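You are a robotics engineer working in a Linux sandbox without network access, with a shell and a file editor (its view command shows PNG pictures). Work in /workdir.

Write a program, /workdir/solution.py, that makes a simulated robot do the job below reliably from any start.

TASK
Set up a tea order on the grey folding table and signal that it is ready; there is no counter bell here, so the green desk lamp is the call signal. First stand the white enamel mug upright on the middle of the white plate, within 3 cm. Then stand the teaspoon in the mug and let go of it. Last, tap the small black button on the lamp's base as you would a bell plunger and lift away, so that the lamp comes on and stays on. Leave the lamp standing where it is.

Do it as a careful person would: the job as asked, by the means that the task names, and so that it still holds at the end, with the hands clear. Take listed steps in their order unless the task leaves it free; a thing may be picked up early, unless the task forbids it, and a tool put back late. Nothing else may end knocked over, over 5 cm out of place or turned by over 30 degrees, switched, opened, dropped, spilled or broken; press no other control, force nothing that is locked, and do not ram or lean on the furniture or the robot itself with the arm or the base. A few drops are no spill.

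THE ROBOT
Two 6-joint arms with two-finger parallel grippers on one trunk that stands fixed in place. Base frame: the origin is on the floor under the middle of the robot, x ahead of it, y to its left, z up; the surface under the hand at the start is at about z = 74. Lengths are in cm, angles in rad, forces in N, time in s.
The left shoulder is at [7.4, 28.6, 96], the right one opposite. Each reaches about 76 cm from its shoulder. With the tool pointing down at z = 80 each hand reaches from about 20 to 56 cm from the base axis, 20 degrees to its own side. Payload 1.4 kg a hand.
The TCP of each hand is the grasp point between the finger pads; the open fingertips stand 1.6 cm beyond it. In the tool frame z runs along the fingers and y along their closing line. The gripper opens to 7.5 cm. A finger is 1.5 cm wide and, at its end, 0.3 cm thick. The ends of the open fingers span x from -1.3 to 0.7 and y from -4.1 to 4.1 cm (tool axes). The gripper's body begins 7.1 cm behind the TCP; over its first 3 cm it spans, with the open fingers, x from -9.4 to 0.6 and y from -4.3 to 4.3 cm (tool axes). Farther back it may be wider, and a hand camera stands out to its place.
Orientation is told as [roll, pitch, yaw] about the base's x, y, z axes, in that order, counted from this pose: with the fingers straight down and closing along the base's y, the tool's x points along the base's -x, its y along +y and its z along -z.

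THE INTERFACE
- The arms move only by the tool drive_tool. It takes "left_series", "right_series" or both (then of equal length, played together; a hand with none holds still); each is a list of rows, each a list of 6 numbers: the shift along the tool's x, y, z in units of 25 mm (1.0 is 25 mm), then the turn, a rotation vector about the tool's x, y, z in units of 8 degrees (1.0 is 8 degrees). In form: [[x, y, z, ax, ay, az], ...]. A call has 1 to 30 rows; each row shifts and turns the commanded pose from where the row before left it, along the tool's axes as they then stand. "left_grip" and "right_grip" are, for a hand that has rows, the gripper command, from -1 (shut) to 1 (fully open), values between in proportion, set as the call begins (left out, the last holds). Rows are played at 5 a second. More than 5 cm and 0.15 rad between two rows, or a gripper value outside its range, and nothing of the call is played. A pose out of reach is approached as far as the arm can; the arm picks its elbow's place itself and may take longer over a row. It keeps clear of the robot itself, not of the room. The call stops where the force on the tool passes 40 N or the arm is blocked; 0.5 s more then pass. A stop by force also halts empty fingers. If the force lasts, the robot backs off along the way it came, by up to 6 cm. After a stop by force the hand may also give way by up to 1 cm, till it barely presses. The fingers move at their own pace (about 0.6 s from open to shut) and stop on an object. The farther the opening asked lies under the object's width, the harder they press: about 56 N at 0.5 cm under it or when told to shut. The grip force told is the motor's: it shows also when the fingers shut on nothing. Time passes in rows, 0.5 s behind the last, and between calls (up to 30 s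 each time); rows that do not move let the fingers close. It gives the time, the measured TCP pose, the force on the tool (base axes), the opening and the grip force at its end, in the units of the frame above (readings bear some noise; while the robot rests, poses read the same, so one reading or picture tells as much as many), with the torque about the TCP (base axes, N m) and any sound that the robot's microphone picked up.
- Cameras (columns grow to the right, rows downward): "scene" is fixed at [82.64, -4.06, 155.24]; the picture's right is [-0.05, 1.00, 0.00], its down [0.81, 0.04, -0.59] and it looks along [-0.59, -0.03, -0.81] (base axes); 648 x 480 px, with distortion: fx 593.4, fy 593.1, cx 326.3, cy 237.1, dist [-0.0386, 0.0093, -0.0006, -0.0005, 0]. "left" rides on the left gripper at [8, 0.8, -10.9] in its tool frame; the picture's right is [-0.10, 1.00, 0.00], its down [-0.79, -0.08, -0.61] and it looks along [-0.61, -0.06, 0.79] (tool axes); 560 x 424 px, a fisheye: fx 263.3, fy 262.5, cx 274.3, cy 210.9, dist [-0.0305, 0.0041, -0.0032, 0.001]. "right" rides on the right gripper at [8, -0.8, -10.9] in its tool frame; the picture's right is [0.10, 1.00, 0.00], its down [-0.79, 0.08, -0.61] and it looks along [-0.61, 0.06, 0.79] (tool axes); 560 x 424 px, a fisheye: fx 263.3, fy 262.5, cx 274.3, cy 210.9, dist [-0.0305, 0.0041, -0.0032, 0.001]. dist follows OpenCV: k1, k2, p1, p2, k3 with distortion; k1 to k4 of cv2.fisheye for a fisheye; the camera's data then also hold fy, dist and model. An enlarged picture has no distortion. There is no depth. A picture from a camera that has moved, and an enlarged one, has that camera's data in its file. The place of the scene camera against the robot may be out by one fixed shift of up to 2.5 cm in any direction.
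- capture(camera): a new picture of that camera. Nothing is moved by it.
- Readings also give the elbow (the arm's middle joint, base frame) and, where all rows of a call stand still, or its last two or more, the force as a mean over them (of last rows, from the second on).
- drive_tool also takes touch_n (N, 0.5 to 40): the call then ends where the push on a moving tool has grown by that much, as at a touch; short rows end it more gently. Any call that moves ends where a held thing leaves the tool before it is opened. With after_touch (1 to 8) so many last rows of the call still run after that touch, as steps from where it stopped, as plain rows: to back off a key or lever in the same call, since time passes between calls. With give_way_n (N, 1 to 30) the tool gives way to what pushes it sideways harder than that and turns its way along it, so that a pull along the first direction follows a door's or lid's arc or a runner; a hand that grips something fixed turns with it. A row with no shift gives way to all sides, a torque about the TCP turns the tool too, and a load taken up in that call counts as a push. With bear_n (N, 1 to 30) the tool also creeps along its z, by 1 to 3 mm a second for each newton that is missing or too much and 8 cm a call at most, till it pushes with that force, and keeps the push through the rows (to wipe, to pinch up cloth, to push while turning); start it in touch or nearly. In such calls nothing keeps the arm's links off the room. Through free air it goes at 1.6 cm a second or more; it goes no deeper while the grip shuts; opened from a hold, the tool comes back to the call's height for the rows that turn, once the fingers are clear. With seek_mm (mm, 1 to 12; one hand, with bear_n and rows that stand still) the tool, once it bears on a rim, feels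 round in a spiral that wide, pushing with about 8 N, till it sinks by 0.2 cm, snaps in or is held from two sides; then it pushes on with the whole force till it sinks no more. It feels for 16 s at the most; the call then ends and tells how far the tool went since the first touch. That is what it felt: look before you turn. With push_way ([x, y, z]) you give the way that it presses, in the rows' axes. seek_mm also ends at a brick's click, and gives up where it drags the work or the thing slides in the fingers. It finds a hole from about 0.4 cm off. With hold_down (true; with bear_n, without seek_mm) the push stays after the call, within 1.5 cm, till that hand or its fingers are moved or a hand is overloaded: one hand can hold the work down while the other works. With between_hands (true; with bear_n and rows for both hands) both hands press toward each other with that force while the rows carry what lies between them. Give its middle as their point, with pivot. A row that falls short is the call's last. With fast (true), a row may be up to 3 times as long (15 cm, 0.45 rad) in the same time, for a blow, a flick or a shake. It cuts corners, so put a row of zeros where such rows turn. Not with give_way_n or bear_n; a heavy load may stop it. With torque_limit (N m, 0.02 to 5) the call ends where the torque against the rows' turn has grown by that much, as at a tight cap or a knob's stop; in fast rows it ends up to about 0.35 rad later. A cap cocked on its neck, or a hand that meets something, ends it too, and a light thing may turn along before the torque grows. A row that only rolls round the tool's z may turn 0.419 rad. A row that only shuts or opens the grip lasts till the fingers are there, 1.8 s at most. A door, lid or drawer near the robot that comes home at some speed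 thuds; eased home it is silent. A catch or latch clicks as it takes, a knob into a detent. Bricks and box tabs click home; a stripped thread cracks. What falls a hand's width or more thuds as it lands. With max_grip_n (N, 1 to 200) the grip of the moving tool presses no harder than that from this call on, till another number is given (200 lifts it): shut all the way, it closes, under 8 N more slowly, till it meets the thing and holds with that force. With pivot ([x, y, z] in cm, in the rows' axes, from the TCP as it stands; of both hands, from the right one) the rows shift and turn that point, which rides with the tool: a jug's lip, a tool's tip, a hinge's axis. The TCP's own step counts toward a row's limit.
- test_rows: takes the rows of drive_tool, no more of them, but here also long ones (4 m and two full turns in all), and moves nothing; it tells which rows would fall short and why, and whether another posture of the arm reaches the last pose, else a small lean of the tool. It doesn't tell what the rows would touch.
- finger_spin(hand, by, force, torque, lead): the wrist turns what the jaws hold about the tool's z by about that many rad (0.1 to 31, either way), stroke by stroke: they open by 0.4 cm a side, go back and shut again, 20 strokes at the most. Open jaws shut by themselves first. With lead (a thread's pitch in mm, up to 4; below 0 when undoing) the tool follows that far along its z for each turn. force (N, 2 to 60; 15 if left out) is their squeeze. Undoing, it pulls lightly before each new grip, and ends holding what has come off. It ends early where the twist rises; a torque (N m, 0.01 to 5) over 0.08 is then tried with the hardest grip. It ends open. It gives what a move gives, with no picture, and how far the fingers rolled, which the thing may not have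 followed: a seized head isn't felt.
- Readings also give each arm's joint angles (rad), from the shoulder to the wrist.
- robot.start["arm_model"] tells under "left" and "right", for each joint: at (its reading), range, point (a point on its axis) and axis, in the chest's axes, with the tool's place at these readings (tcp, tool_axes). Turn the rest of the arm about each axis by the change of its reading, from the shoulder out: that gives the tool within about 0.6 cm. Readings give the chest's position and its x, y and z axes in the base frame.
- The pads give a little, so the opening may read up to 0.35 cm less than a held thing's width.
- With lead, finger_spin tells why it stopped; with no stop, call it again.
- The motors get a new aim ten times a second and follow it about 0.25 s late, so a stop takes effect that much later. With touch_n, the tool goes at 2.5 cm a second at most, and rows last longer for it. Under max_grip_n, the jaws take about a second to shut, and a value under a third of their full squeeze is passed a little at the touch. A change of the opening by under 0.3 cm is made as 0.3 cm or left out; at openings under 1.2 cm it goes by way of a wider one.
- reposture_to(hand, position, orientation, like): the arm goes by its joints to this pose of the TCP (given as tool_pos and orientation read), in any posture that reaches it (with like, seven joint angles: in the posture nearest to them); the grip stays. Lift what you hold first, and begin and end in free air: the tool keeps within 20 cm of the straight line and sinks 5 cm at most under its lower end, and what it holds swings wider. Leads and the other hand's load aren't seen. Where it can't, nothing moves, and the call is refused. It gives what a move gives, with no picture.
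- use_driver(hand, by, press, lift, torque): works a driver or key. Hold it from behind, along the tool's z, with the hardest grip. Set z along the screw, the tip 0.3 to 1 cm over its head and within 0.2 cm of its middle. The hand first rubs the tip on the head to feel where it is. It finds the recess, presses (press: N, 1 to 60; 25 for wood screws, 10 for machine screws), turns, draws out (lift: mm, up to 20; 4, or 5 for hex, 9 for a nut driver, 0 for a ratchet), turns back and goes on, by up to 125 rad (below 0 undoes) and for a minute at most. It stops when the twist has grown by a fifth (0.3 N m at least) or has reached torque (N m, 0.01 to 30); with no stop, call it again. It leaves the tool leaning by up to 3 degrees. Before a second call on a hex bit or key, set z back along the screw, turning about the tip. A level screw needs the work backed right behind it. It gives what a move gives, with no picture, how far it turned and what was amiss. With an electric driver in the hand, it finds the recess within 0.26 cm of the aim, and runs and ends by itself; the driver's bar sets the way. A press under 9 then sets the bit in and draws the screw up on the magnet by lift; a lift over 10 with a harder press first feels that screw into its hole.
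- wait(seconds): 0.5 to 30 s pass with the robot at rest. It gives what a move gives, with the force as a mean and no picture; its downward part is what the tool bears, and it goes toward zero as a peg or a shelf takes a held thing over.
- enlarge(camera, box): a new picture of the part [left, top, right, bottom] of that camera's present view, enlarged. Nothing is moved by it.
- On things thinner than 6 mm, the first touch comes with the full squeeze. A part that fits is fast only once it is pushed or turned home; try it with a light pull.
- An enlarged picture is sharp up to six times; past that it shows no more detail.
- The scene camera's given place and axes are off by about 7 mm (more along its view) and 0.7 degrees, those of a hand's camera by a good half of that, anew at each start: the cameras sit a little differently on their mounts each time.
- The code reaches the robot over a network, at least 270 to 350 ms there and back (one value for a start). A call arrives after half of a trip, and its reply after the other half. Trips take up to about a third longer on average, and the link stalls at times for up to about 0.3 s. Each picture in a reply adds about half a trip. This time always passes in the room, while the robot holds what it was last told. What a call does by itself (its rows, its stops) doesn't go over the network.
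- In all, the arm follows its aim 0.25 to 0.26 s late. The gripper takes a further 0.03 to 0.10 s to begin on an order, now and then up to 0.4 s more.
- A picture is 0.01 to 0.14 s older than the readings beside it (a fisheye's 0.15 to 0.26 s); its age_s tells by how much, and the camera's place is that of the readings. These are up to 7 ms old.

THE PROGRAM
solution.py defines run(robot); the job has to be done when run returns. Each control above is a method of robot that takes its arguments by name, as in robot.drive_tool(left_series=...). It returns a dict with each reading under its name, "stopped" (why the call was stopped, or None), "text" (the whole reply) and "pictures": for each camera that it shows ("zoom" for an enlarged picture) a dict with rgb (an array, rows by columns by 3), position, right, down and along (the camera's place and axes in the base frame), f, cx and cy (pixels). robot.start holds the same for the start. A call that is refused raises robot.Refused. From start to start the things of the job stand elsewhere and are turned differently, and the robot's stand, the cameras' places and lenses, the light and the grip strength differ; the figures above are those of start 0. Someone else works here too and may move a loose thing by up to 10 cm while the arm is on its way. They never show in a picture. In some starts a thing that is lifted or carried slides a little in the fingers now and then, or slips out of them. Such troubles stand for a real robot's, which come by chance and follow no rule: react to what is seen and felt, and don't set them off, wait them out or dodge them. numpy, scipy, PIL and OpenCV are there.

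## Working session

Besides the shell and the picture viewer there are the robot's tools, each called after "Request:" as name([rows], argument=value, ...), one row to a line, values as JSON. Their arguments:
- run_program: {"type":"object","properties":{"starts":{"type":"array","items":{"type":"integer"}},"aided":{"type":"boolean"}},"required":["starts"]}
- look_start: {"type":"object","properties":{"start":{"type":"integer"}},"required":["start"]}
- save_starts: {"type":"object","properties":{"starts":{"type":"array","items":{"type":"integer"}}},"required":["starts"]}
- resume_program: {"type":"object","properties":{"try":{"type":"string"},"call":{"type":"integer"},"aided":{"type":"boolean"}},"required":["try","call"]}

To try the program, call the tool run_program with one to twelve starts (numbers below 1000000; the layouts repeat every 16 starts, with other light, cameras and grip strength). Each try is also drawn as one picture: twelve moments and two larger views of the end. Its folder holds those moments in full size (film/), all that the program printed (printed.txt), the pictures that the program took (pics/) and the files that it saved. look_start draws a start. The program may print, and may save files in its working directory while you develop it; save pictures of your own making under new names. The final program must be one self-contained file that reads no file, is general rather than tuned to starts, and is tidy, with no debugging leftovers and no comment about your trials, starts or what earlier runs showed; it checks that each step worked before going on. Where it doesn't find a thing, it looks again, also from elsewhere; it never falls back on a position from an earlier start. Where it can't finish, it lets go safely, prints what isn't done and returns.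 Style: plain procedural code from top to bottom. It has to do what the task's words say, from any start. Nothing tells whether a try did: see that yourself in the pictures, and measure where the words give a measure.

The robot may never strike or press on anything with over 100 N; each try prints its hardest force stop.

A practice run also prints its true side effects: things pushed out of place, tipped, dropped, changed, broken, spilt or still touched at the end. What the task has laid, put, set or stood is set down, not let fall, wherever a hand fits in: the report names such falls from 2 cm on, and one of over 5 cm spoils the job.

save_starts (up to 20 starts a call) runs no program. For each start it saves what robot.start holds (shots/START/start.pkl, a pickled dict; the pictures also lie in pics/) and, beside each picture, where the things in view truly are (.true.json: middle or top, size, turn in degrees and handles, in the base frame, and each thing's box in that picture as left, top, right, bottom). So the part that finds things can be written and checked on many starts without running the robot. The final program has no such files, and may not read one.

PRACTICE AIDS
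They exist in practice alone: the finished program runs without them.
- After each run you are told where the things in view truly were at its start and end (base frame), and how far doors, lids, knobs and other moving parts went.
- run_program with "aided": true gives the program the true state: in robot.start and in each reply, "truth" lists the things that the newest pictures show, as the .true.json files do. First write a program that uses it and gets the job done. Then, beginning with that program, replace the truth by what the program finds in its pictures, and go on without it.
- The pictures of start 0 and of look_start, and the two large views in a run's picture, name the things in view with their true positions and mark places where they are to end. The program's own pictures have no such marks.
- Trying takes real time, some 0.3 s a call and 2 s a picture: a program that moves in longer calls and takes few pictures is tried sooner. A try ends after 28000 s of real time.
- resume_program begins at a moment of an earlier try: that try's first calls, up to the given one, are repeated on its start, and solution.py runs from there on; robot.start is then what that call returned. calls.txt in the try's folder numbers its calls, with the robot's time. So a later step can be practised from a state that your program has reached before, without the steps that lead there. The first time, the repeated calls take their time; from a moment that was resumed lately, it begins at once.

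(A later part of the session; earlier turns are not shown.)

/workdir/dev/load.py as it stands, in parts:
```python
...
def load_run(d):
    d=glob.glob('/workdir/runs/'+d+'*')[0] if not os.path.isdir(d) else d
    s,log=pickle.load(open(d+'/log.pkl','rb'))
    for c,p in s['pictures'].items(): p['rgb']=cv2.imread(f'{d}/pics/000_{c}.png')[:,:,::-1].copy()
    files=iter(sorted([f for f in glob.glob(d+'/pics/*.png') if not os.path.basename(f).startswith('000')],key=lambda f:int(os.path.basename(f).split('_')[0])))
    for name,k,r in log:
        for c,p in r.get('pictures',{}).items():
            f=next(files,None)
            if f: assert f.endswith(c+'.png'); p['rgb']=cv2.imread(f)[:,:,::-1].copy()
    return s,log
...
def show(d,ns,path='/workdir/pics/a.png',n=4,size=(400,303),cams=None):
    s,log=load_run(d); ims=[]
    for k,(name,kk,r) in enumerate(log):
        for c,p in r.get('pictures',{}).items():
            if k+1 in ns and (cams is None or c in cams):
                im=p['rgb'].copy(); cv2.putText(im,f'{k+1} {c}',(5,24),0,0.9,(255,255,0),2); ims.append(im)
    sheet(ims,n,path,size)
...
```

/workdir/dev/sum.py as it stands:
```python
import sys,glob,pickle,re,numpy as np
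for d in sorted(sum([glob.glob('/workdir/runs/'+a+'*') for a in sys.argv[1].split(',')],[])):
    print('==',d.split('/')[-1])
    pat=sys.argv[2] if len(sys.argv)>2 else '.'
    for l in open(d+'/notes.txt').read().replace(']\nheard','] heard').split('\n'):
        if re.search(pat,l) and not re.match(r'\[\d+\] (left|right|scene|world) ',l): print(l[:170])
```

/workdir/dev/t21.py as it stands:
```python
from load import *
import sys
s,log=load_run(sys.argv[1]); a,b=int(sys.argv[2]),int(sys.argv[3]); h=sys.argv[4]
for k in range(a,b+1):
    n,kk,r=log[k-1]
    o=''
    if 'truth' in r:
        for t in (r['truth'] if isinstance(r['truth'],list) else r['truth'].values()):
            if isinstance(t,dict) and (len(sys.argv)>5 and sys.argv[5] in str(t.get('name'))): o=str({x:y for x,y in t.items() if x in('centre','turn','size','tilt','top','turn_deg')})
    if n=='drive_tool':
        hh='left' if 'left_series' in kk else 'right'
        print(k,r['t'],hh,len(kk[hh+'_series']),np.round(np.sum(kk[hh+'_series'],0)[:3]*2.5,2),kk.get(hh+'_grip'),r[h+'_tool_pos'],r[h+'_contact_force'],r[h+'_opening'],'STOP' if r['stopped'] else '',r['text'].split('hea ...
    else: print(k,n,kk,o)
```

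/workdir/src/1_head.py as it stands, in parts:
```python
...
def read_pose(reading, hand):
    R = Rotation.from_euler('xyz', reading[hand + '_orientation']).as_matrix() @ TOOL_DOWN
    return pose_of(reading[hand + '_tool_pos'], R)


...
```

Request:
run_program(starts=[36,42,43,13,3,1], aided=true)

```text
start 36: the program ran to its end; ended at 231 s after 136 calls; force stops 0; side effects: none; picture: runs/018_start36/film.png
truly, at the start (base frame, cm): enamel mug middle [63.0, -24.6, 78.0], turned -90.0 degrees; side plate middle [35.7, -10.0, 75.0], turned 104.0 degrees; teaspoon middle [45.7, 19.8, 74.7], turned -110.0 degrees; lamp button middle [59.2, 17.3, 76.6], slid to -0.0 (shut 0.0, open 0.3); lamp gooseneck middle [65.7, 13.2, 96.7], turned to -0.0 degrees (shut -70.0, open 70.0); lamp neck middle [64.5, 18.7, 91.3], turned to 0.2 degrees (shut -35.0, open 30.0); lamp shade middle [67.7, 6.4, 97.9], turned to 0.0 degrees (shut -50.0, open 40.0); desk lamp middle [64.2, 15.3, 80.8], turned -90.0 degrees
truly, at the end (base frame, cm): enamel mug middle [35.5, -10.7, 78.6], turned -88.0 degrees; side plate middle [35.7, -10.0, 75.0], turned 104.0 degrees; teaspoon middle [37.3, -8.5, 80.5], turned -166.0 degrees; lamp button middle [59.2, 17.3, 76.6], slid to -0.0 (shut 0.0, open 0.3); lamp neck middle [64.4, 18.7, 91.3], turned to 0.3 degrees (shut -35.0, open 30.0); packet of labels middle [65.8, 28.6, 74.6], turned -90.0 degrees; lamp gooseneck middle [65.7, 13.2, 96.7], turned to -0.0 degrees (shut -70.0, open 70.0)
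truly, parts that move: lamp button slides from 0 (shut) to 3 (open) mm: -0 at the start, -0 to -0 on the way, -0 at the end; lamp gooseneck turns from -70 (shut) to 70 (open) degrees: -0 at the start, -0 to -0 on the way, -0 at the end; lamp neck turns from -35 (shut) to 30 (open) degrees: 0.2 at the start, 0.2 to 0.3 on the way, 0.3 at the end; lamp shade turns from -50 (shut) to 40 (open) degrees: 0 at the start, 0 to 0.1 on the way, 0.1 at the end; locking tongue turns from 0 (shut) to 60 (open) degrees: -6 at the start, -6 to -6 on the way, -6 at the end; locking tab turns from 0 (shut) to 90 (open) degrees: -0 at the start, -0 to -0 on the way, -0 at the end
Done: mug on the plate
Done: teaspoon in the mug
Done: lamp on

start 42: the program ran to its end; ended at 271 s after 161 calls; force stops 0; side effects: none; picture: runs/018_start42/film.png
truly, at the start (base frame, cm): enamel mug middle [57.5, -23.3, 78.0], turned -90.0 degrees; side plate middle [33.3, -12.5, 75.0], turned 116.0 degrees; teaspoon middle [41.3, 16.4, 74.7], turned -93.0 degrees; lamp button middle [54.2, 12.3, 76.6], slid to -0.0 (shut 0.0, open 0.3); lamp gooseneck middle [60.7, 8.2, 96.7], turned to -0.0 degrees (shut -70.0, open 70.0); lamp neck middle [59.5, 13.7, 91.3], turned to 0.2 degrees (shut -35.0, open 30.0); lamp shade middle [62.7, 1.4, 97.9], turned to 0.0 degrees (shut -50.0, open 40.0); desk lamp middle [59.2, 10.3, 80.8], turned -90.0 degrees
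truly, at the end (base frame, cm): enamel mug middle [33.3, -13.3, 78.6], turned -87.0 degrees; side plate middle [33.3, -12.5, 75.0], turned 116.0 degrees; teaspoon middle [35.6, -11.2, 80.7], turned -169.0 degrees; lamp button middle [54.2, 12.3, 76.6], slid to -0.0 (shut 0.0, open 0.3); lamp neck middle [59.5, 13.7, 91.3], turned to 0.3 degrees (shut -35.0, open 30.0); packet of labels middle [60.8, 23.6, 74.6], turned -90.0 degrees
truly, parts that move: lamp button slides from 0 (shut) to 3 (open) mm: -0 at the start, -0 to -0 on the way, -0 at the end; lamp gooseneck turns from -70 (shut) to 70 (open) degrees: -0 at the start, -0 to -0 on the way, -0 at the end; lamp neck turns from -35 (shut) to 30 (open) degrees: 0.2 at the start, 0.2 to 0.3 on the way, 0.3 at the end; lamp shade turns from -50 (shut) to 40 (open) degrees: 0 at the start, 0 to 0.1 on the way, 0.1 at the end; locking tongue turns from 0 (shut) to 60 (open) degrees: -6 at the start, -6 to -6 on the way, -6 at the end; locking tab turns from 0 (shut) to 90 (open) degrees: -0 at the start, -0 to -0 on the way, -0 at the end
Trying the mug again: the mug is no longer where it was
Done: mug on the plate
Done: teaspoon in the mug
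Done: lamp on

start 43: the program ran to its end; ended at 218 s after 129 calls; force stops 0; side effects: none; picture: runs/018_start43/film.png
truly, at the start (base frame, cm): enamel mug middle [59.3, -17.6, 78.0], turned -90.0 degrees; side plate middle [40.2, -6.5, 75.0], turned 111.0 degrees; teaspoon middle [41.8, 15.5, 74.7], turned -7.0 degrees; lamp button middle [54.2, 22.3, 76.6], slid to -0.0 (shut 0.0, open 0.3); lamp gooseneck middle [60.7, 18.2, 96.7], turned to -0.0 degrees (shut -70.0, open 70.0); lamp shade middle [62.7, 11.4, 97.9], turned to 0.0 degrees (shut -50.0, open 40.0); lamp neck middle [59.5, 23.7, 91.3], turned to 0.2 degrees (shut -35.0, open 30.0); desk lamp middle [59.2, 20.3, 80.8], turned -90.0 degrees
truly, at the end (base frame, cm): enamel mug middle [40.7, -7.1, 78.6], turned -83.0 degrees; side plate middle [40.2, -6.5, 75.0], turned 111.0 degrees; teaspoon middle [39.8, -3.0, 80.9], turned -71.0 degrees; lamp button middle [54.2, 22.3, 76.6], slid to -0.0 (shut 0.0, open 0.3); lamp neck middle [59.4, 23.7, 91.3], turned to 0.3 degrees (shut -35.0, open 30.0); lamp gooseneck middle [60.7, 18.2, 96.7], turned to -0.0 degrees (shut -70.0, open 70.0); packet of labels middle [60.8, 33.6, 74.6], turned -90.0 degrees; desk lamp middle [59.2, 20.3, 80.8], turned -90.0 degrees; lamp shade middle [62.6, 11.4, 97.8], turned to 0.1 degrees (shut -50.0, open 40.0)
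truly, parts that move: lamp button slides from 0 (shut) to 3 (open) mm: -0 at the start, -0 to -0 on the way, -0 at the end; lamp gooseneck turns from -70 (shut) to 70 (open) degrees: -0 at the start, -0 to -0 on the way, -0 at the end; lamp shade turns from -50 (shut) to 40 (open) degrees: 0 at the start, 0 to 0.1 on the way, 0.1 at the end; lamp neck turns from -35 (shut) to 30 (open) degrees: 0.2 at the start, 0.2 to 0.3 on the way, 0.3 at the end; locking tongue turns from 0 (shut) to 60 (open) degrees: -6 at the start, -6 to -6 on the way, -6 at the end; locking tab turns from 0 (shut) to 90 (open) degrees: -0 at the start, -0 to -0 on the way, -0 at the end
Done: mug on the plate
Done: teaspoon in the mug
Done: lamp on

start 13: the program ran to its end; ended at 290 s after 173 calls; force stops 0; side effects: none; picture: runs/018_start13/film.png
truly, at the start (base frame, cm): enamel mug middle [69.7, -9.4, 78.0], turned -90.0 degrees; side plate middle [47.7, -17.2, 75.0], turned 18.0 degrees; teaspoon middle [46.6, 10.4, 74.7], turned -119.0 degrees; lamp button middle [59.2, 17.3, 76.6], slid to -0.0 (shut 0.0, open 0.3); lamp gooseneck middle [65.7, 13.2, 96.7], turned to -0.0 degrees (shut -70.0, open 70.0); lamp neck middle [64.5, 18.7, 91.3], turned to 0.2 degrees (shut -35.0, open 30.0); lamp shade middle [67.7, 6.4, 97.9], turned to 0.0 degrees (shut -50.0, open 40.0)
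truly, at the end (base frame, cm): enamel mug middle [47.9, -17.8, 78.6], turned -83.0 degrees; side plate middle [47.7, -17.2, 75.0], turned 18.0 degrees; teaspoon middle [49.5, -16.3, 80.3], turned 147.0 degrees; lamp button middle [59.2, 17.3, 76.6], slid to -0.0 (shut 0.0, open 0.3); lamp neck middle [64.5, 18.7, 91.3], turned to 0.3 degrees (shut -35.0, open 30.0)
truly, parts that move: lamp button slides from 0 (shut) to 3 (open) mm: -0 at the start, -0 to -0 on the way, -0 at the end; lamp gooseneck turns from -70 (shut) to 70 (open) degrees: -0 at the start, -0 to -0 on the way, -0 at the end; lamp neck turns from -35 (shut) to 30 (open) degrees: 0.2 at the start, 0.2 to 0.3 on the way, 0.3 at the end; lamp shade turns from -50 (shut) to 40 (open) degrees: 0 at the start, 0 to 0.1 on the way, 0.1 at the end; locking tongue turns from 0 (shut) to 60 (open) degrees: -6 at the start, -6 to -6 on the way, -6 at the end
Done: mug on the plate
Done: teaspoon in the mug
Done: lamp on

start 3: the program ran to its end; ended at 211 s after 125 calls; force stops 0; side effects: none; picture: runs/018_start3/film.png
truly, at the start (base frame, cm): enamel mug middle [64.5, -9.0, 78.0], turned -90.0 degrees; side plate middle [44.8, -12.8, 75.0], turned -88.0 degrees; teaspoon middle [36.1, 5.5, 74.7], turned 46.0 degrees; lamp button middle [54.2, 17.3, 76.6], slid to -0.0 (shut 0.0, open 0.3); lamp gooseneck middle [60.7, 13.2, 96.7], turned to -0.0 degrees (shut -70.0, open 70.0); lamp neck middle [59.5, 18.7, 91.3], turned to 0.2 degrees (shut -35.0, open 30.0); lamp shade middle [62.7, 6.4, 97.9], turned to 0.0 degrees (shut -50.0, open 40.0); desk lamp middle [59.2, 15.3, 80.8], turned -90.0 degrees
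truly, at the end (base frame, cm): enamel mug middle [45.8, -14.3, 78.6], turned -93.0 degrees; side plate middle [44.8, -12.8, 75.0], turned -88.0 degrees; teaspoon middle [47.3, -15.0, 80.9], turned 117.0 degrees; lamp button middle [54.2, 17.3, 76.6], slid to -0.0 (shut 0.0, open 0.3); lamp neck middle [59.5, 18.7, 91.3], turned to 0.3 degrees (shut -35.0, open 30.0); packet of labels middle [60.8, 28.6, 74.6], turned -90.0 degrees; lamp gooseneck middle [60.7, 13.2, 96.7], turned to -0.0 degrees (shut -70.0, open 70.0)
truly, parts that move: lamp button slides from 0 (shut) to 3 (open) mm: -0 at the start, -0 to -0 on the way, -0 at the end; lamp gooseneck turns from -70 (shut) to 70 (open) degrees: -0 at the start, -0 to -0 on the way, -0 at the end; lamp neck turns from -35 (shut) to 30 (open) degrees: 0.2 at the start, 0.2 to 0.3 on the way, 0.3 at the end; lamp shade turns from -50 (shut) to 40 (open) degrees: 0 at the start, 0 to 0.1 on the way, 0.1 at the end
Done: mug on the plate
Done: teaspoon in the mug
Done: lamp on

start 1: the program ran to its end; ended at 296 s after 171 calls; force stops 0; side effects: enamel mug was let fall 3 cm into its place; picture: runs/018_start1/film.png
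truly, at the start (base frame, cm): enamel mug middle [56.9, -7.5, 78.0], turned -90.0 degrees; side plate middle [32.6, 5.2, 75.0], turned -151.0 degrees; teaspoon middle [32.4, 24.4, 74.7], turned 2.0 degrees; lamp button middle [54.2, 22.3, 76.6], slid to -0.0 (shut 0.0, open 0.3); lamp neck middle [59.5, 23.7, 91.3], turned to 0.2 degrees (shut -35.0, open 30.0); lamp gooseneck middle [60.7, 18.2, 96.7], turned to -0.0 degrees (shut -70.0, open 70.0); lamp shade middle [62.7, 11.4, 97.9], turned to 0.0 degrees (shut -50.0, open 40.0); desk lamp middle [59.2, 20.3, 80.8], turned -90.0 degrees; packet of labels middle [60.8, 33.6, 74.6], turned -90.0 degrees
truly, at the end (base frame, cm): enamel mug middle [27.4, 17.6, 78.0], turned -73.0 degrees; side plate middle [32.6, 5.2, 75.0], turned -151.0 degrees; teaspoon middle [28.6, 19.0, 79.6], turned 147.0 degrees; lamp button middle [54.2, 22.3, 76.6], slid to -0.0 (shut 0.0, open 0.3); lamp neck middle [59.5, 23.7, 91.3], turned to 0.2 degrees (shut -35.0, open 30.0); lamp gooseneck middle [60.7, 18.2, 96.7], turned to -0.0 degrees (shut -70.0, open 70.0); packet of labels middle [60.8, 33.6, 74.6], turned -90.0 degrees; desk lamp middle [59.2, 20.3, 80.8], turned -90.0 degrees; lamp shade middle [62.7, 11.4, 97.9], turned to 0.0 degrees (shut -50.0, open 40.0)
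truly, parts that move: lamp button slides from 0 (shut) to 3 (open) mm: -0 at the start, -0 to -0 on the way, -0 at the end; lamp neck turns from -35 (shut) to 30 (open) degrees: 0.2 at the start, 0.2 to 0.2 on the way, 0.2 at the end; lamp gooseneck turns from -70 (shut) to 70 (open) degrees: -0 at the start, -0 to -0 on the way, -0 at the end; lamp shade turns from -50 (shut) to 40 (open) degrees: 0 at the start, 0 to 0 on the way, 0 at the end; locking tongue turns from 0 (shut) to 60 (open) degrees: -6 at the start, -6 to -6 on the way, -6 at the end
Done: mug on the plate
Trying the mug again: the hand has no room at the mug
Trying the mug again: the hand has no room at the mug
Trying the mug again: the hand has no room at the mug
Trying the mug again: the hand has no room at the mug
Trying the mug again: the hand has no room at the mug
Trying the mug again: the hand has no room at the mug
Trying the mug again: the hand has no room at the mug
Not done: teaspoon in the mug, lamp on (the mug does not stand on the middle of the plate)
```

```bash
cd /workdir; python3 dev/sum.py 018_start1/ | head -0; python3 dev/sum.py '018_start1' | sed -n '1,32p' | cut -c1-150; python3 dev/sum.py 018 'short|watch|not down|set down|mug stands'
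```

```text
== 018_start1
[28] empty mug shows 0.17
[28] mug stands [56.95, -5.45, 81.75] [32.45, 5.28, 75.9] 26.99
[28] watch [0.0, 0.0, 20.0] 1.4 3.81
[39] gripped [53.9, -2.85, 80.21, 50.0, 20.0, 0.0] [53.94, -2.89, 80.41, 49.75, 20.07, -0.32] 0.71 55.6
[43] hold [54.71, -4.74, 82.65, -0.02, 0.03] [0.16, 0.27, -0.16, 0.03, 0.05] [0.04, 0.68, 0.33] 0.68
[47] hold [49.31, -1.91, 84.98, 0.01, 0.09] [-0.01, 0.01, -0.0, 0.0, -0.0] [0.03, 0.67, 0.31] 0.68
[51] hold [43.93, 0.78, 85.06, 0.01, 0.08] [0.04, -0.01, -0.07, -0.01, -0.01] [0.04, 0.72, 0.31] 0.68
[55] hold [38.56, 3.43, 84.86, -0.01, 0.06] [0.04, 0.05, -0.12, -0.01, -0.02] [0.25, 0.62, 0.4] 0.68
[59] hold [32.88, 6.03, 84.97, -0.01, 0.04] [0.05, -0.01, -0.03, 0.0, -0.0] [0.33, 0.64, 0.33] 0.68
[66] set down True [32.51, 6.07, 74.72] [32.46, 5.3, 75.9]
[75] empty mug shows 0.19
[75] mug stands [32.43, 5.91, 82.61] [32.51, 5.38, 75.9] 0.07
[79] spoon [32.08, 24.5, 74.7, 3.82] [0.7, 0.48]
[82] near spoon [31.9, 24.61, 74.7, 3.75] [-0.18, 0.11, 0.0, -0.07] [0.53]
[92] gripped True [28.8, 24.41, 75.55, 3.75, 0.0, 0.0] [28.82, 24.42, 75.27, 3.65, 0.12, -0.31] 0.71
[93] lifted 0.71
[94] watch [0.0, 30.0, 10.0] 1.6 3.58
[100] spoon hold [0.0, 0.0, 0.0] 0.38 0.48 [0.14, 0.27] 0.71
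[100] above [32.23, 5.74, 96.05, 70.0, -79.88, 0.0] [32.21, 5.61, 96.22, 70.26, -79.82, 0.02] 1.98
[103] STOP stopped in row 3 (left hand): the force on the tool changed by as much as w
[108] down [32.23, 5.74, 85.55, 70.0, -79.88, 0.0] [32.79, 5.8, 86.36, 71.08, -81.39, 0.25]
[115] mug rim [-5.52, 12.6, -0.06, 0.02, 0.01] [0.9, 0.1]
[115] spoon shows 0.25
[117] spoon shows 0.16
[119] spoon shows 0.61
[119] plate rim [-0.16, 0.05, 0.15, 0.01, 0.0] [0.43, 0.67]
[126] empty mug shows 0.58
[126] mug stands [26.52, 19.27, 81.75] [32.33, 5.42, 75.9] 14.43
[133] empty mug shows 0.64
[133] mug stands [26.53, 19.26, 81.75] [32.34, 5.41, 75.9] 14.43
[140] empty mug shows 0.66
== 018_start1
[28] mug stands [56.95, -5.45, 81.75] [32.45, 5.28, 75.9] 26.99
[28] watch [0.0, 0.0, 20.0] 1.4 3.81
[66] set down True [32.51, 6.07, 74.72] [32.46, 5.3, 75.9]
[75] mug stands [32.43, 5.91, 82.61] [32.51, 5.38, 75.9] 0.07
[94] watch [0.0, 30.0, 10.0] 1.6 3.58
[126] mug stands [26.52, 19.27, 81.75] [32.33, 5.42, 75.9] 14.43
[133] mug stands [26.53, 19.26, 81.75] [32.34, 5.41, 75.9] 14.43
[140] mug stands [26.54, 19.26, 81.75] [32.35, 5.4, 75.9] 14.44
[147] mug stands [26.56, 19.24, 81.75] [32.36, 5.38, 75.9] 14.43
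[154] mug stands [26.56, 19.24, 81.75] [32.37, 5.37, 75.9] 14.43
[161] mug stands [26.58, 19.23, 81.75] [32.38, 5.36, 75.9] 14.43
[168] mug stands [26.6, 19.22, 81.75] [32.4, 5.35, 75.9] 14.44
== 018_start13
[28] mug stands [70.61, -6.92, 81.75] [48.53, -16.57, 75.9] 23.83
[28] watch [0.0, 15.0, 10.0] 1.15 5.52
[64] set down True [48.69, -15.9, 75.23] [48.6, -16.52, 75.9]
[73] mug stands [48.69, -17.65, 82.3] [48.6, -16.56, 75.9] 1.69
[73] watch [0.0, 0.0, 10.0] 0.7 3.91
[98] set down True [48.66, -15.92, 74.67] [48.62, -16.55, 75.9]
[107] mug stands [48.64, -16.01, 82.58] [48.59, -16.58, 75.9] 0.14
[124] watch [5.0, 0.0, 30.0] 3.23 3.41
== 018_start3
[28] mug stands [64.09, -7.77, 81.75] [44.28, -13.0, 75.9] 20.31
[28] watch [0.0, 0.0, 10.0] 0.7 6.12
[61] set down True [44.65, -12.26, 75.05] [44.24, -13.03, 75.9]
[70] mug stands [45.42, -13.05, 82.43] [44.26, -13.0, 75.9] 1.3
[89] watch [16.0, -60.0, 30.0] 8.36 2.98
== 018_start36
[28] mug stands [62.42, -21.59, 81.75] [34.79, -9.04, 75.9] 30.6
[28] watch [5.0, 0.0, 10.0] 1.45 3.82
[72] set down True [34.78, -8.42, 74.61] [34.78, -9.0, 75.9]
[81] mug stands [34.61, -8.37, 82.55] [34.78, -8.99, 75.9] 0.17
[99] watch [5.0, -30.0, 20.0] 10.71 1.59
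== 018_start42
[28] mug stands [56.65, -21.72, 81.75] [32.37, -12.41, 75.9] 26.22
[28] watch [5.0, 0.0, 10.0] 1.58 3.47
[43] mug stands [64.27, -22.68, 81.75] [32.35, -12.37, 75.9] 33.7
[43] watch [0.0, 0.0, 10.0] 0.92 3.45
[85] set down True [32.41, -11.8, 74.71] [32.32, -12.38, 75.9]
[94] mug stands [32.35, -11.79, 82.65] [32.31, -12.35, 75.9] 0.08
[112] watch [5.0, -45.0, 30.0] 7.87 2.58
== 018_start43
[28] mug stands [59.53, -15.18, 81.75] [40.12, -6.02, 75.9] 21.73
[28] watch [5.0, 0.0, 10.0] 1.45 3.68
[65] set down True [40.34, -5.24, 74.72] [40.14, -5.94, 75.9]
[74] mug stands [40.6, -5.13, 82.54] [40.15, -5.89, 75.9] 0.54
[93] watch [5.0, -45.0, 20.0] 3.5 4.0Traceback (most recent call last):
  File "/workdir/dev/sum.py", line 5, in <module>
    for l in open(d+'/notes.txt').read().replace(']\nheard','] heard').split('\n'):
             ~~~~^^^^^^^^^^^^^^^^
NotADirectoryError: [Errno 20] Not a directory: '/workdir/runs/018_start1/calls.txt/notes.txt'
Exception ignored on flushing sys.stdout:
BrokenPipeError: [Errno 32] Broken pipe
```

View /workdir/runs/018_start1/film.png

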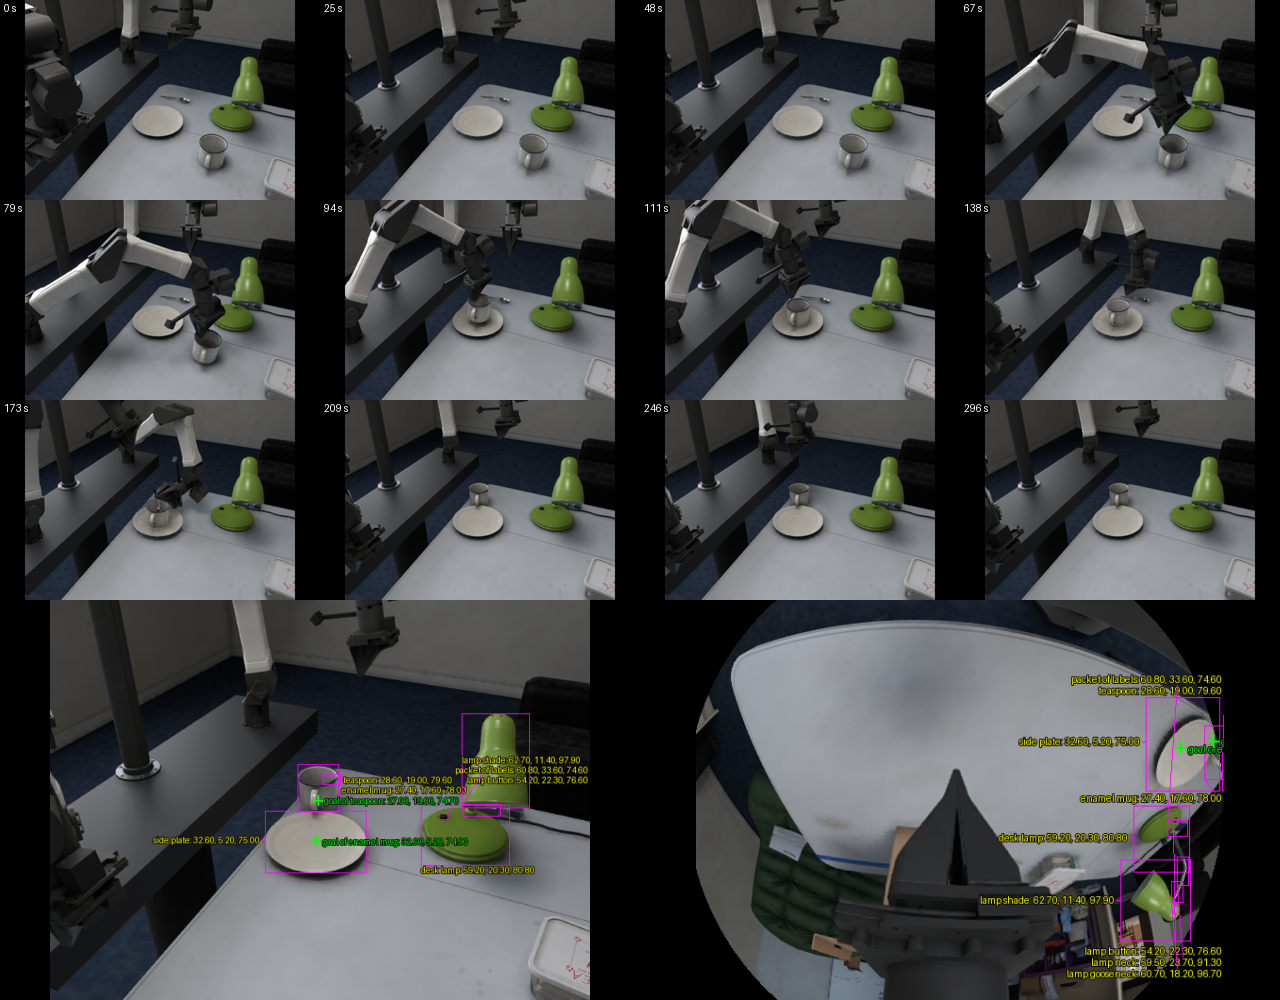

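```bash
cd /workdir; python3 dev/t21.py 018_start1 100 114 left mug | cut -c1-190 | sed "s/'size': \[11.8, 8.6, 8.0\], //" | head -40; python3 - <<'E'
import sys; sys.path.insert(0,'dev')
from load import *
s,log=load_run('018_start1')
for k in range(100,113):
    n,kk,r=log[k]
    if n=='drive_tool':
        t=[t for t in r['truth'] if t['name']=='teaspoon']
        print(k+1,read_pose(r,'left').round(1),r['left_joint angles'],t[0]['centre'] if t else None)
E
```

```text
100 162.2 right 7 [ 0.3   0.14 -5.98] None [42.3, 4.35, 100.97] [-2.2, 0.7, -1.1] 0.0  [] {'centre': [47.9, -17.8, 78.6], 'tilt': 0}
101 166.4 left 17 [ 29.95  14.77 -11.01] None [28.07, 39.17, 97.84] [-1.2, -2.2, -2.2] 0.0  [] {'centre': [47.9, -17.8, 78.6], 'tilt': 0}
102 capture {'camera': 'scene'} {'centre': [47.9, -17.8, 78.6], 'tilt': 0}
103 168.9 right 5 [-1.59 -2.52 -8.24] None [28.08, 39.17, 97.84] [-0.8, -1.0, -0.5] 0.0  [] {'centre': [47.9, -17.8, 78.6], 'tilt': 0}
104 170.8 right 4 [0. 0. 0.] -1.0 [28.08, 39.18, 97.85] [-0.5, -1.6, -1.4] 0.0  [] {'centre': [47.9, -17.8, 78.6], 'tilt': 0}
105 capture {'camera': 'right'} {'centre': [47.9, -17.8, 78.6], 'tilt': 0}
106 174.3 right 10 [ 0.05 -1.39  0.3 ] None [28.09, 39.18, 97.85] [-2.3, -1.6, -0.2] 0.0  [] {'centre': [47.9, -17.8, 78.6], 'tilt': 0}
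107 capture {'camera': 'right'} {'centre': [47.9, -17.8, 78.6], 'tilt': 0}
108 181.9 right 16 [ 27.27 -15.91  -8.15] None [28.11, 39.2, 97.87] [-0.5, -0.7, -0.7] 0.0  [] {'centre': [47.9, -17.8, 78.6], 'tilt': 0}
109 186.2 left 17 [-24.55 -22.01  15.92] None [47.3, 11.0, 84.79] [-7.9, 4.1, 0.2] 0.0  [] {'centre': [47.9, -17.8, 78.6], 'tilt': 0}
110 capture {'camera': 'left'} {'centre': [47.9, -17.8, 78.6], 'tilt': 0}
111 capture {'camera': 'scene'} {'centre': [47.9, -17.8, 78.6], 'tilt': 0}
112 192.7 left 17 [-1.14 -1.86  4.18] None [48.1, 13.74, 79.5] [-6.6, 1.2, 0.6] 0.0  [] {'centre': [47.9, -17.8, 78.6], 'tilt': 0}
113 194.5 left 4 [0. 0. 0.] -0.19999999999999996 [48.17, 13.75, 79.54] [-6.1, 0.8, 0.4] 3.0  [] {'centre': [47.9, -17.8, 78.6], 'tilt': 0}
114 capture {'camera': 'left'} {'centre': [47.9, -17.8, 78.6], 'tilt': 0}
101 [28.1 39.2 97.8 -3.2  9.6 -2.5] [-0.394, -0.096, 0.0, 1.908, 1.199, 1.457, -0.44] [46.6, 10.4, 74.7]
103 [28.1 39.2 97.8 -3.2  9.6 -2.5] [-0.396, -0.096, 0.0, 1.908, 1.199, 1.457, -0.44] [46.6, 10.4, 74.7]
104 [28.1 39.2 97.8 -3.2  9.6 -2.5] [-0.396, -0.096, 0.0, 1.906, 1.199, 1.457, -0.44] [46.6, 10.4, 74.7]
106 [28.1 39.2 97.8 -3.2  9.6 -2.5] [-0.396, -0.096, 0.0, 1.906, 1.199, 1.459, -0.44] [46.6, 10.4, 74.7]
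108 [28.1 39.2 97.9 -3.2  9.6 -2.5] [-0.396, -0.096, 0.0, 1.906, 1.199, 1.459, -0.442] [46.6, 10.4, 74.7]
109 [ 47.3  11.   84.8 -27.6  -1.4  -2.3] [0.422, 1.08, 0.0, 0.721, 1.367, 1.532, -0.059] [46.6, 10.4, 74.7]
112 [ 48.1  13.7  79.5  59.4 -17.4   0.4] [0.178, 1.028, 0.0, 1.115, 1.114, 1.29, 1.199] [46.6, 10.4, 74.7]
113 [ 48.2  13.8  79.5  59.4 -17.4   0.3] [0.178, 1.028, 0.0, 1.114, 1.114, 1.29, 1.199] [46.6, 10.4, 74.7]
```

```bash
cd /workdir; sed -i "s|d=glob.glob('/workdir/runs/'+d+'\*')\[0\] if|d=sorted(glob.glob('/workdir/runs/'+d+'*'))[0] if|" dev/load.py; python3 - <<'E'
import sys; sys.path.insert(0,'dev')
from load import *
s,log=load_run('018_start1')
for k in range(99,113):
    n,kk,r=log[k]
    if n=='drive_tool':
        t=[t['centre'] for t in r['truth'] if t['name'] in('teaspoon','enamel mug')]; h='left' if 'left_series' in kk else 'right'
        print(k+1,h,len(kk[h+'_series']),read_pose(r,'left').round(1),r['left_opening'],r['left_contact_force'],t,r['text'].split('heard')[1:])
show('018_start1',[98,99,100],n=3,size=(560,424))
E
```

```text
101 left 2 [ 31.7   5.   94.5  67.6 -78.6   0.1] 0.71 [-0.3, 0.2, 2.0] [[32.5, 4.4, 78.6], [31.8, 5.2, 91.3]] []
102 left 11 [ 32.3   4.9  87.   69.3 -81.5   1.2] 0.71 [-3.1, 0.4, 7.2] [[32.5, 4.1, 78.6], [32.4, 5.0, 84.1]] []
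103 left 3 [ 32.5   5.1  87.   69.8 -82.    0.8] 0.71 [0.4, 0.0, -0.2] [[32.6, 4.0, 78.6], [32.6, 5.2, 84.0]] []
104 left 3 [ 32.4   5.1  86.6  69.3 -80.6   0. ] 0.71 [-0.6, 0.6, 6.2] [[32.6, 3.9, 78.6], [32.6, 5.2, 83.6]] []
105 left 3 [ 32.2   5.1  86.4  68.6 -80.3  -1.4] 0.71 [-1.6, 1.0, 10.5] [[32.6, 3.9, 78.6], [32.6, 5.3, 83.6]] []
106 left 3 [ 32.3   5.1  86.3  68.9 -80.1   0. ] 0.71 [0.0, 1.2, 12.0] [[32.6, 3.9, 78.6], [32.6, 5.3, 83.5]] []
107 left 3 [ 32.2   5.2  86.2  68.8 -80.   -0.2] 0.71 [1.8, 2.6, 14.3] [[32.6, 3.8, 78.6], [32.6, 5.3, 83.4]] []
108 left 3 [ 32.2   5.2  86.1  68.7 -80.    0. ] 0.71 [4.9, 3.5, 17.5] [[32.6, 3.8, 78.6], [32.6, 5.4, 83.4]] []
109 left 4 [ 32.2   5.1  85.9  68.7 -79.9  -0.2] 2.38 [1.7, 2.0, 16.6] [[32.0, 3.7, 78.9], [31.5, 4.0, 80.5]] []
110 left 6 [ 31.3   9.9  82.3  61.4 -71.2   0.1] 2.41 [-2.3, -0.6, 2.1] [[32.7, 7.7, 80.3], [31.5, 11.2, 79.8]] []
111 left 19 [28.4 40.1 98.5 -1.8  8.4  2.6] 2.41 [3.6, 0.0, 1.1] [[27.4, 17.6, 78.0], [28.6, 19.0, 79.6]] []
112 right 8 [28.4 40.1 98.5 -1.8  8.4  2.6] 2.41 [2.5, -0.7, 1.3] [[27.4, 17.6, 78.0], [28.6, 19.0, 79.6]] []
```

View /workdir/pics/a.png

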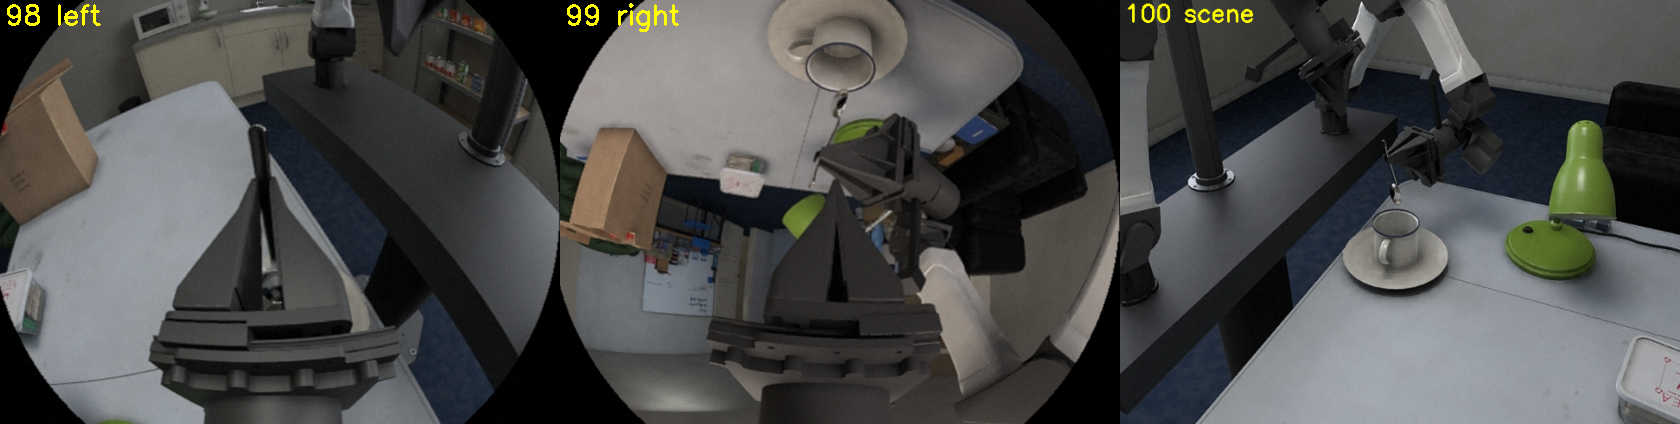

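```bash
cd /workdir; python3 dev/sum.py 018_start13,018_start3,018_start4 'spoon hold|above|down \[|shows' | grep -v empty | cut -c1-140; cat dev/t12.py
```

```text
== 018_start13
[130] spoon hold [-0.5, 0.03, 0.0] 0.46 0.25 [0.1, 0.2] 0.69
[130] above [50.17, -15.33, 96.5, -20.0, 56.43, 0.0] [50.4, -16.36, 96.33, -20.01, 54.45, 0.39] 0.17
[134] spoon hold [-1.0, 0.0, 0.0] 0.49 0.21 [0.11, 0.22] 0.69
[134] above [49.82, -15.47, 95.26, -20.0, 56.43, 0.0] [50.01, -15.5, 94.56, -19.66, 54.85, 0.34] 0.17
[138] spoon hold [0.0, -0.03, 0.0] 0.45 0.23 [0.12, 0.22] 0.69
[138] above [50.64, -15.04, 95.83, -20.0, 54.71, 0.0] [49.95, -15.47, 95.95, -19.85, 56.75, -0.48] 0.17
[142] spoon hold [-0.5, 0.06, -0.25] 0.47 0.3 [0.14, 0.27] 0.69
[142] above [50.75, -14.81, 95.6, -20.0, 53.15, 0.0] [50.58, -15.01, 97.25, -20.04, 56.32, -0.72] 0.17
[146] down [50.75, -14.81, 85.1, -20.0, 53.15, 0.0] [50.98, -15.01, 85.43, -19.8, 53.96, -0.55]
[153] spoon shows 0.71
== 018_start3
[95] spoon hold [0.0, 0.0, -0.25] 0.46 0.24 [0.2, 0.36] 0.63
[95] above [46.12, -14.04, 95.92, 120.0, -45.0, 0.0] [46.29, -14.87, 96.21, 119.65, -44.63, 0.26] 0.17
[97] down [46.12, -14.04, 85.42, 120.0, -45.0, 0.0] [46.07, -14.05, 85.44, 120.07, -44.96, -0.54]
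[104] spoon shows 0.81
== 018_start36
[105] spoon hold [0.0, 0.0, 0.0] 0.61 0.18 [0.08, 0.31] 0.71
[105] above [36.63, -7.34, 96.87, 20.0, 44.64, 0.0] [36.59, -7.69, 96.71, 19.82, 45.06, -0.0] 0.17
[108] down [36.63, -7.34, 86.37, 20.0, 44.64, 0.0] [36.72, -7.23, 86.41, 19.88, 44.62, -0.05]
[115] spoon shows 0.68
== 018_start42
[118] spoon hold [0.5, 0.06, -0.25] 0.44 0.11 [0.22, 0.33] 0.7
[118] above [34.97, -10.94, 96.7, 10.0, 43.17, 0.0] [35.08, -11.07, 96.44, 10.18, 40.24, 0.15] 0.25
[122] spoon hold [0.0, -0.03, 0.5] 0.49 0.12 [0.21, 0.34] 0.7
[122] above [35.39, -10.94, 96.59, 10.0, 41.45, 0.0] [35.04, -10.98, 95.44, 9.81, 42.08, 1.25] 0.19
[126] spoon hold [0.5, 0.09, -0.5] 0.39 0.1 [0.2, 0.3] 0.7
[126] above [35.12, -10.9, 97.08, 10.0, 46.6, 0.0] [35.23, -10.95, 96.68, 9.93, 42.3, -0.08] 0.25
[130] spoon hold [-1.5, -0.03, -0.75] 0.52 0.19 [0.2, 0.33] 0.7
[130] above [33.83, -11.15, 96.07, 10.0, 44.89, 0.0] [35.29, -10.9, 97.19, 9.93, 46.21, -0.39] 0.47
[133] down [33.83, -11.15, 85.57, 10.0, 44.89, 0.0] [33.75, -11.17, 85.42, 10.09, 44.83, -0.17]
[140] spoon shows 0.79
== 018_start43
[99] spoon hold [0.0, 0.0, -0.75] 0.46 0.3 [0.09, 0.25] 0.72
[99] above [40.15, -3.45, 96.72, 110.0, 44.8, 0.0] [40.04, -3.09, 96.56, 110.04, 45.0, 0.07] 0.17
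[101] down [40.15, -3.45, 86.22, 110.0, 44.8, 0.0] [40.0, -3.43, 86.1, 110.16, 44.97, -0.21]
[108] spoon shows 0.77
from load import *
from multiprocessing import Pool
def one(i):
    job,T=true_job(i); w=job['world']; w['mug']=w['plate']*[1,1,0]+[0,0,82.5]; s0=np.r_[T['teaspoon']['centre'][:2],74.7,T['teaspoon']['yaw']]; row=[]; tot=[]
    rng=np.random.default_rng(i); edge=w['lamp'][0]-37.5; left=w['lamp'][1]+15
    for a in [None]+list(range(0,360,45)):
        w['spoon']=s=s0+(0 if a is None else np.r_[8.5*level(a),rng.uniform(-25,25)])
        ends=s[:3]+np.linspace(-7,7,5)[:,None]*level(s[3])
        if np.linalg.norm(ends[:,:2]-w['lamp'][:2],axis=1).min()<9.5 or np.linalg.norm(ends[:,:2]-w['plate'][:2],axis=1).min()<10.5 or s[0]<edge+2 or s[1]>left: row.append('     .    '); continue
        r=[choose_spoon_grip(job,h) for h in REST]; k=int(r[1][1]<r[0][1]); g,c=r[k]
        row.append('%s%3d%4d%s '%('LR'[k],g[4],min(c,999),'!' if c>30 else ' ')); tot.append(c)
    return '%2d '%i+''.join(row),tot
with Pool(4) as p: R=p.map(one,range(16))
for r,t in R: print(r)
tot=np.concatenate([t for r,t in R]); print((tot>30).mean(),(tot>15).mean())
```

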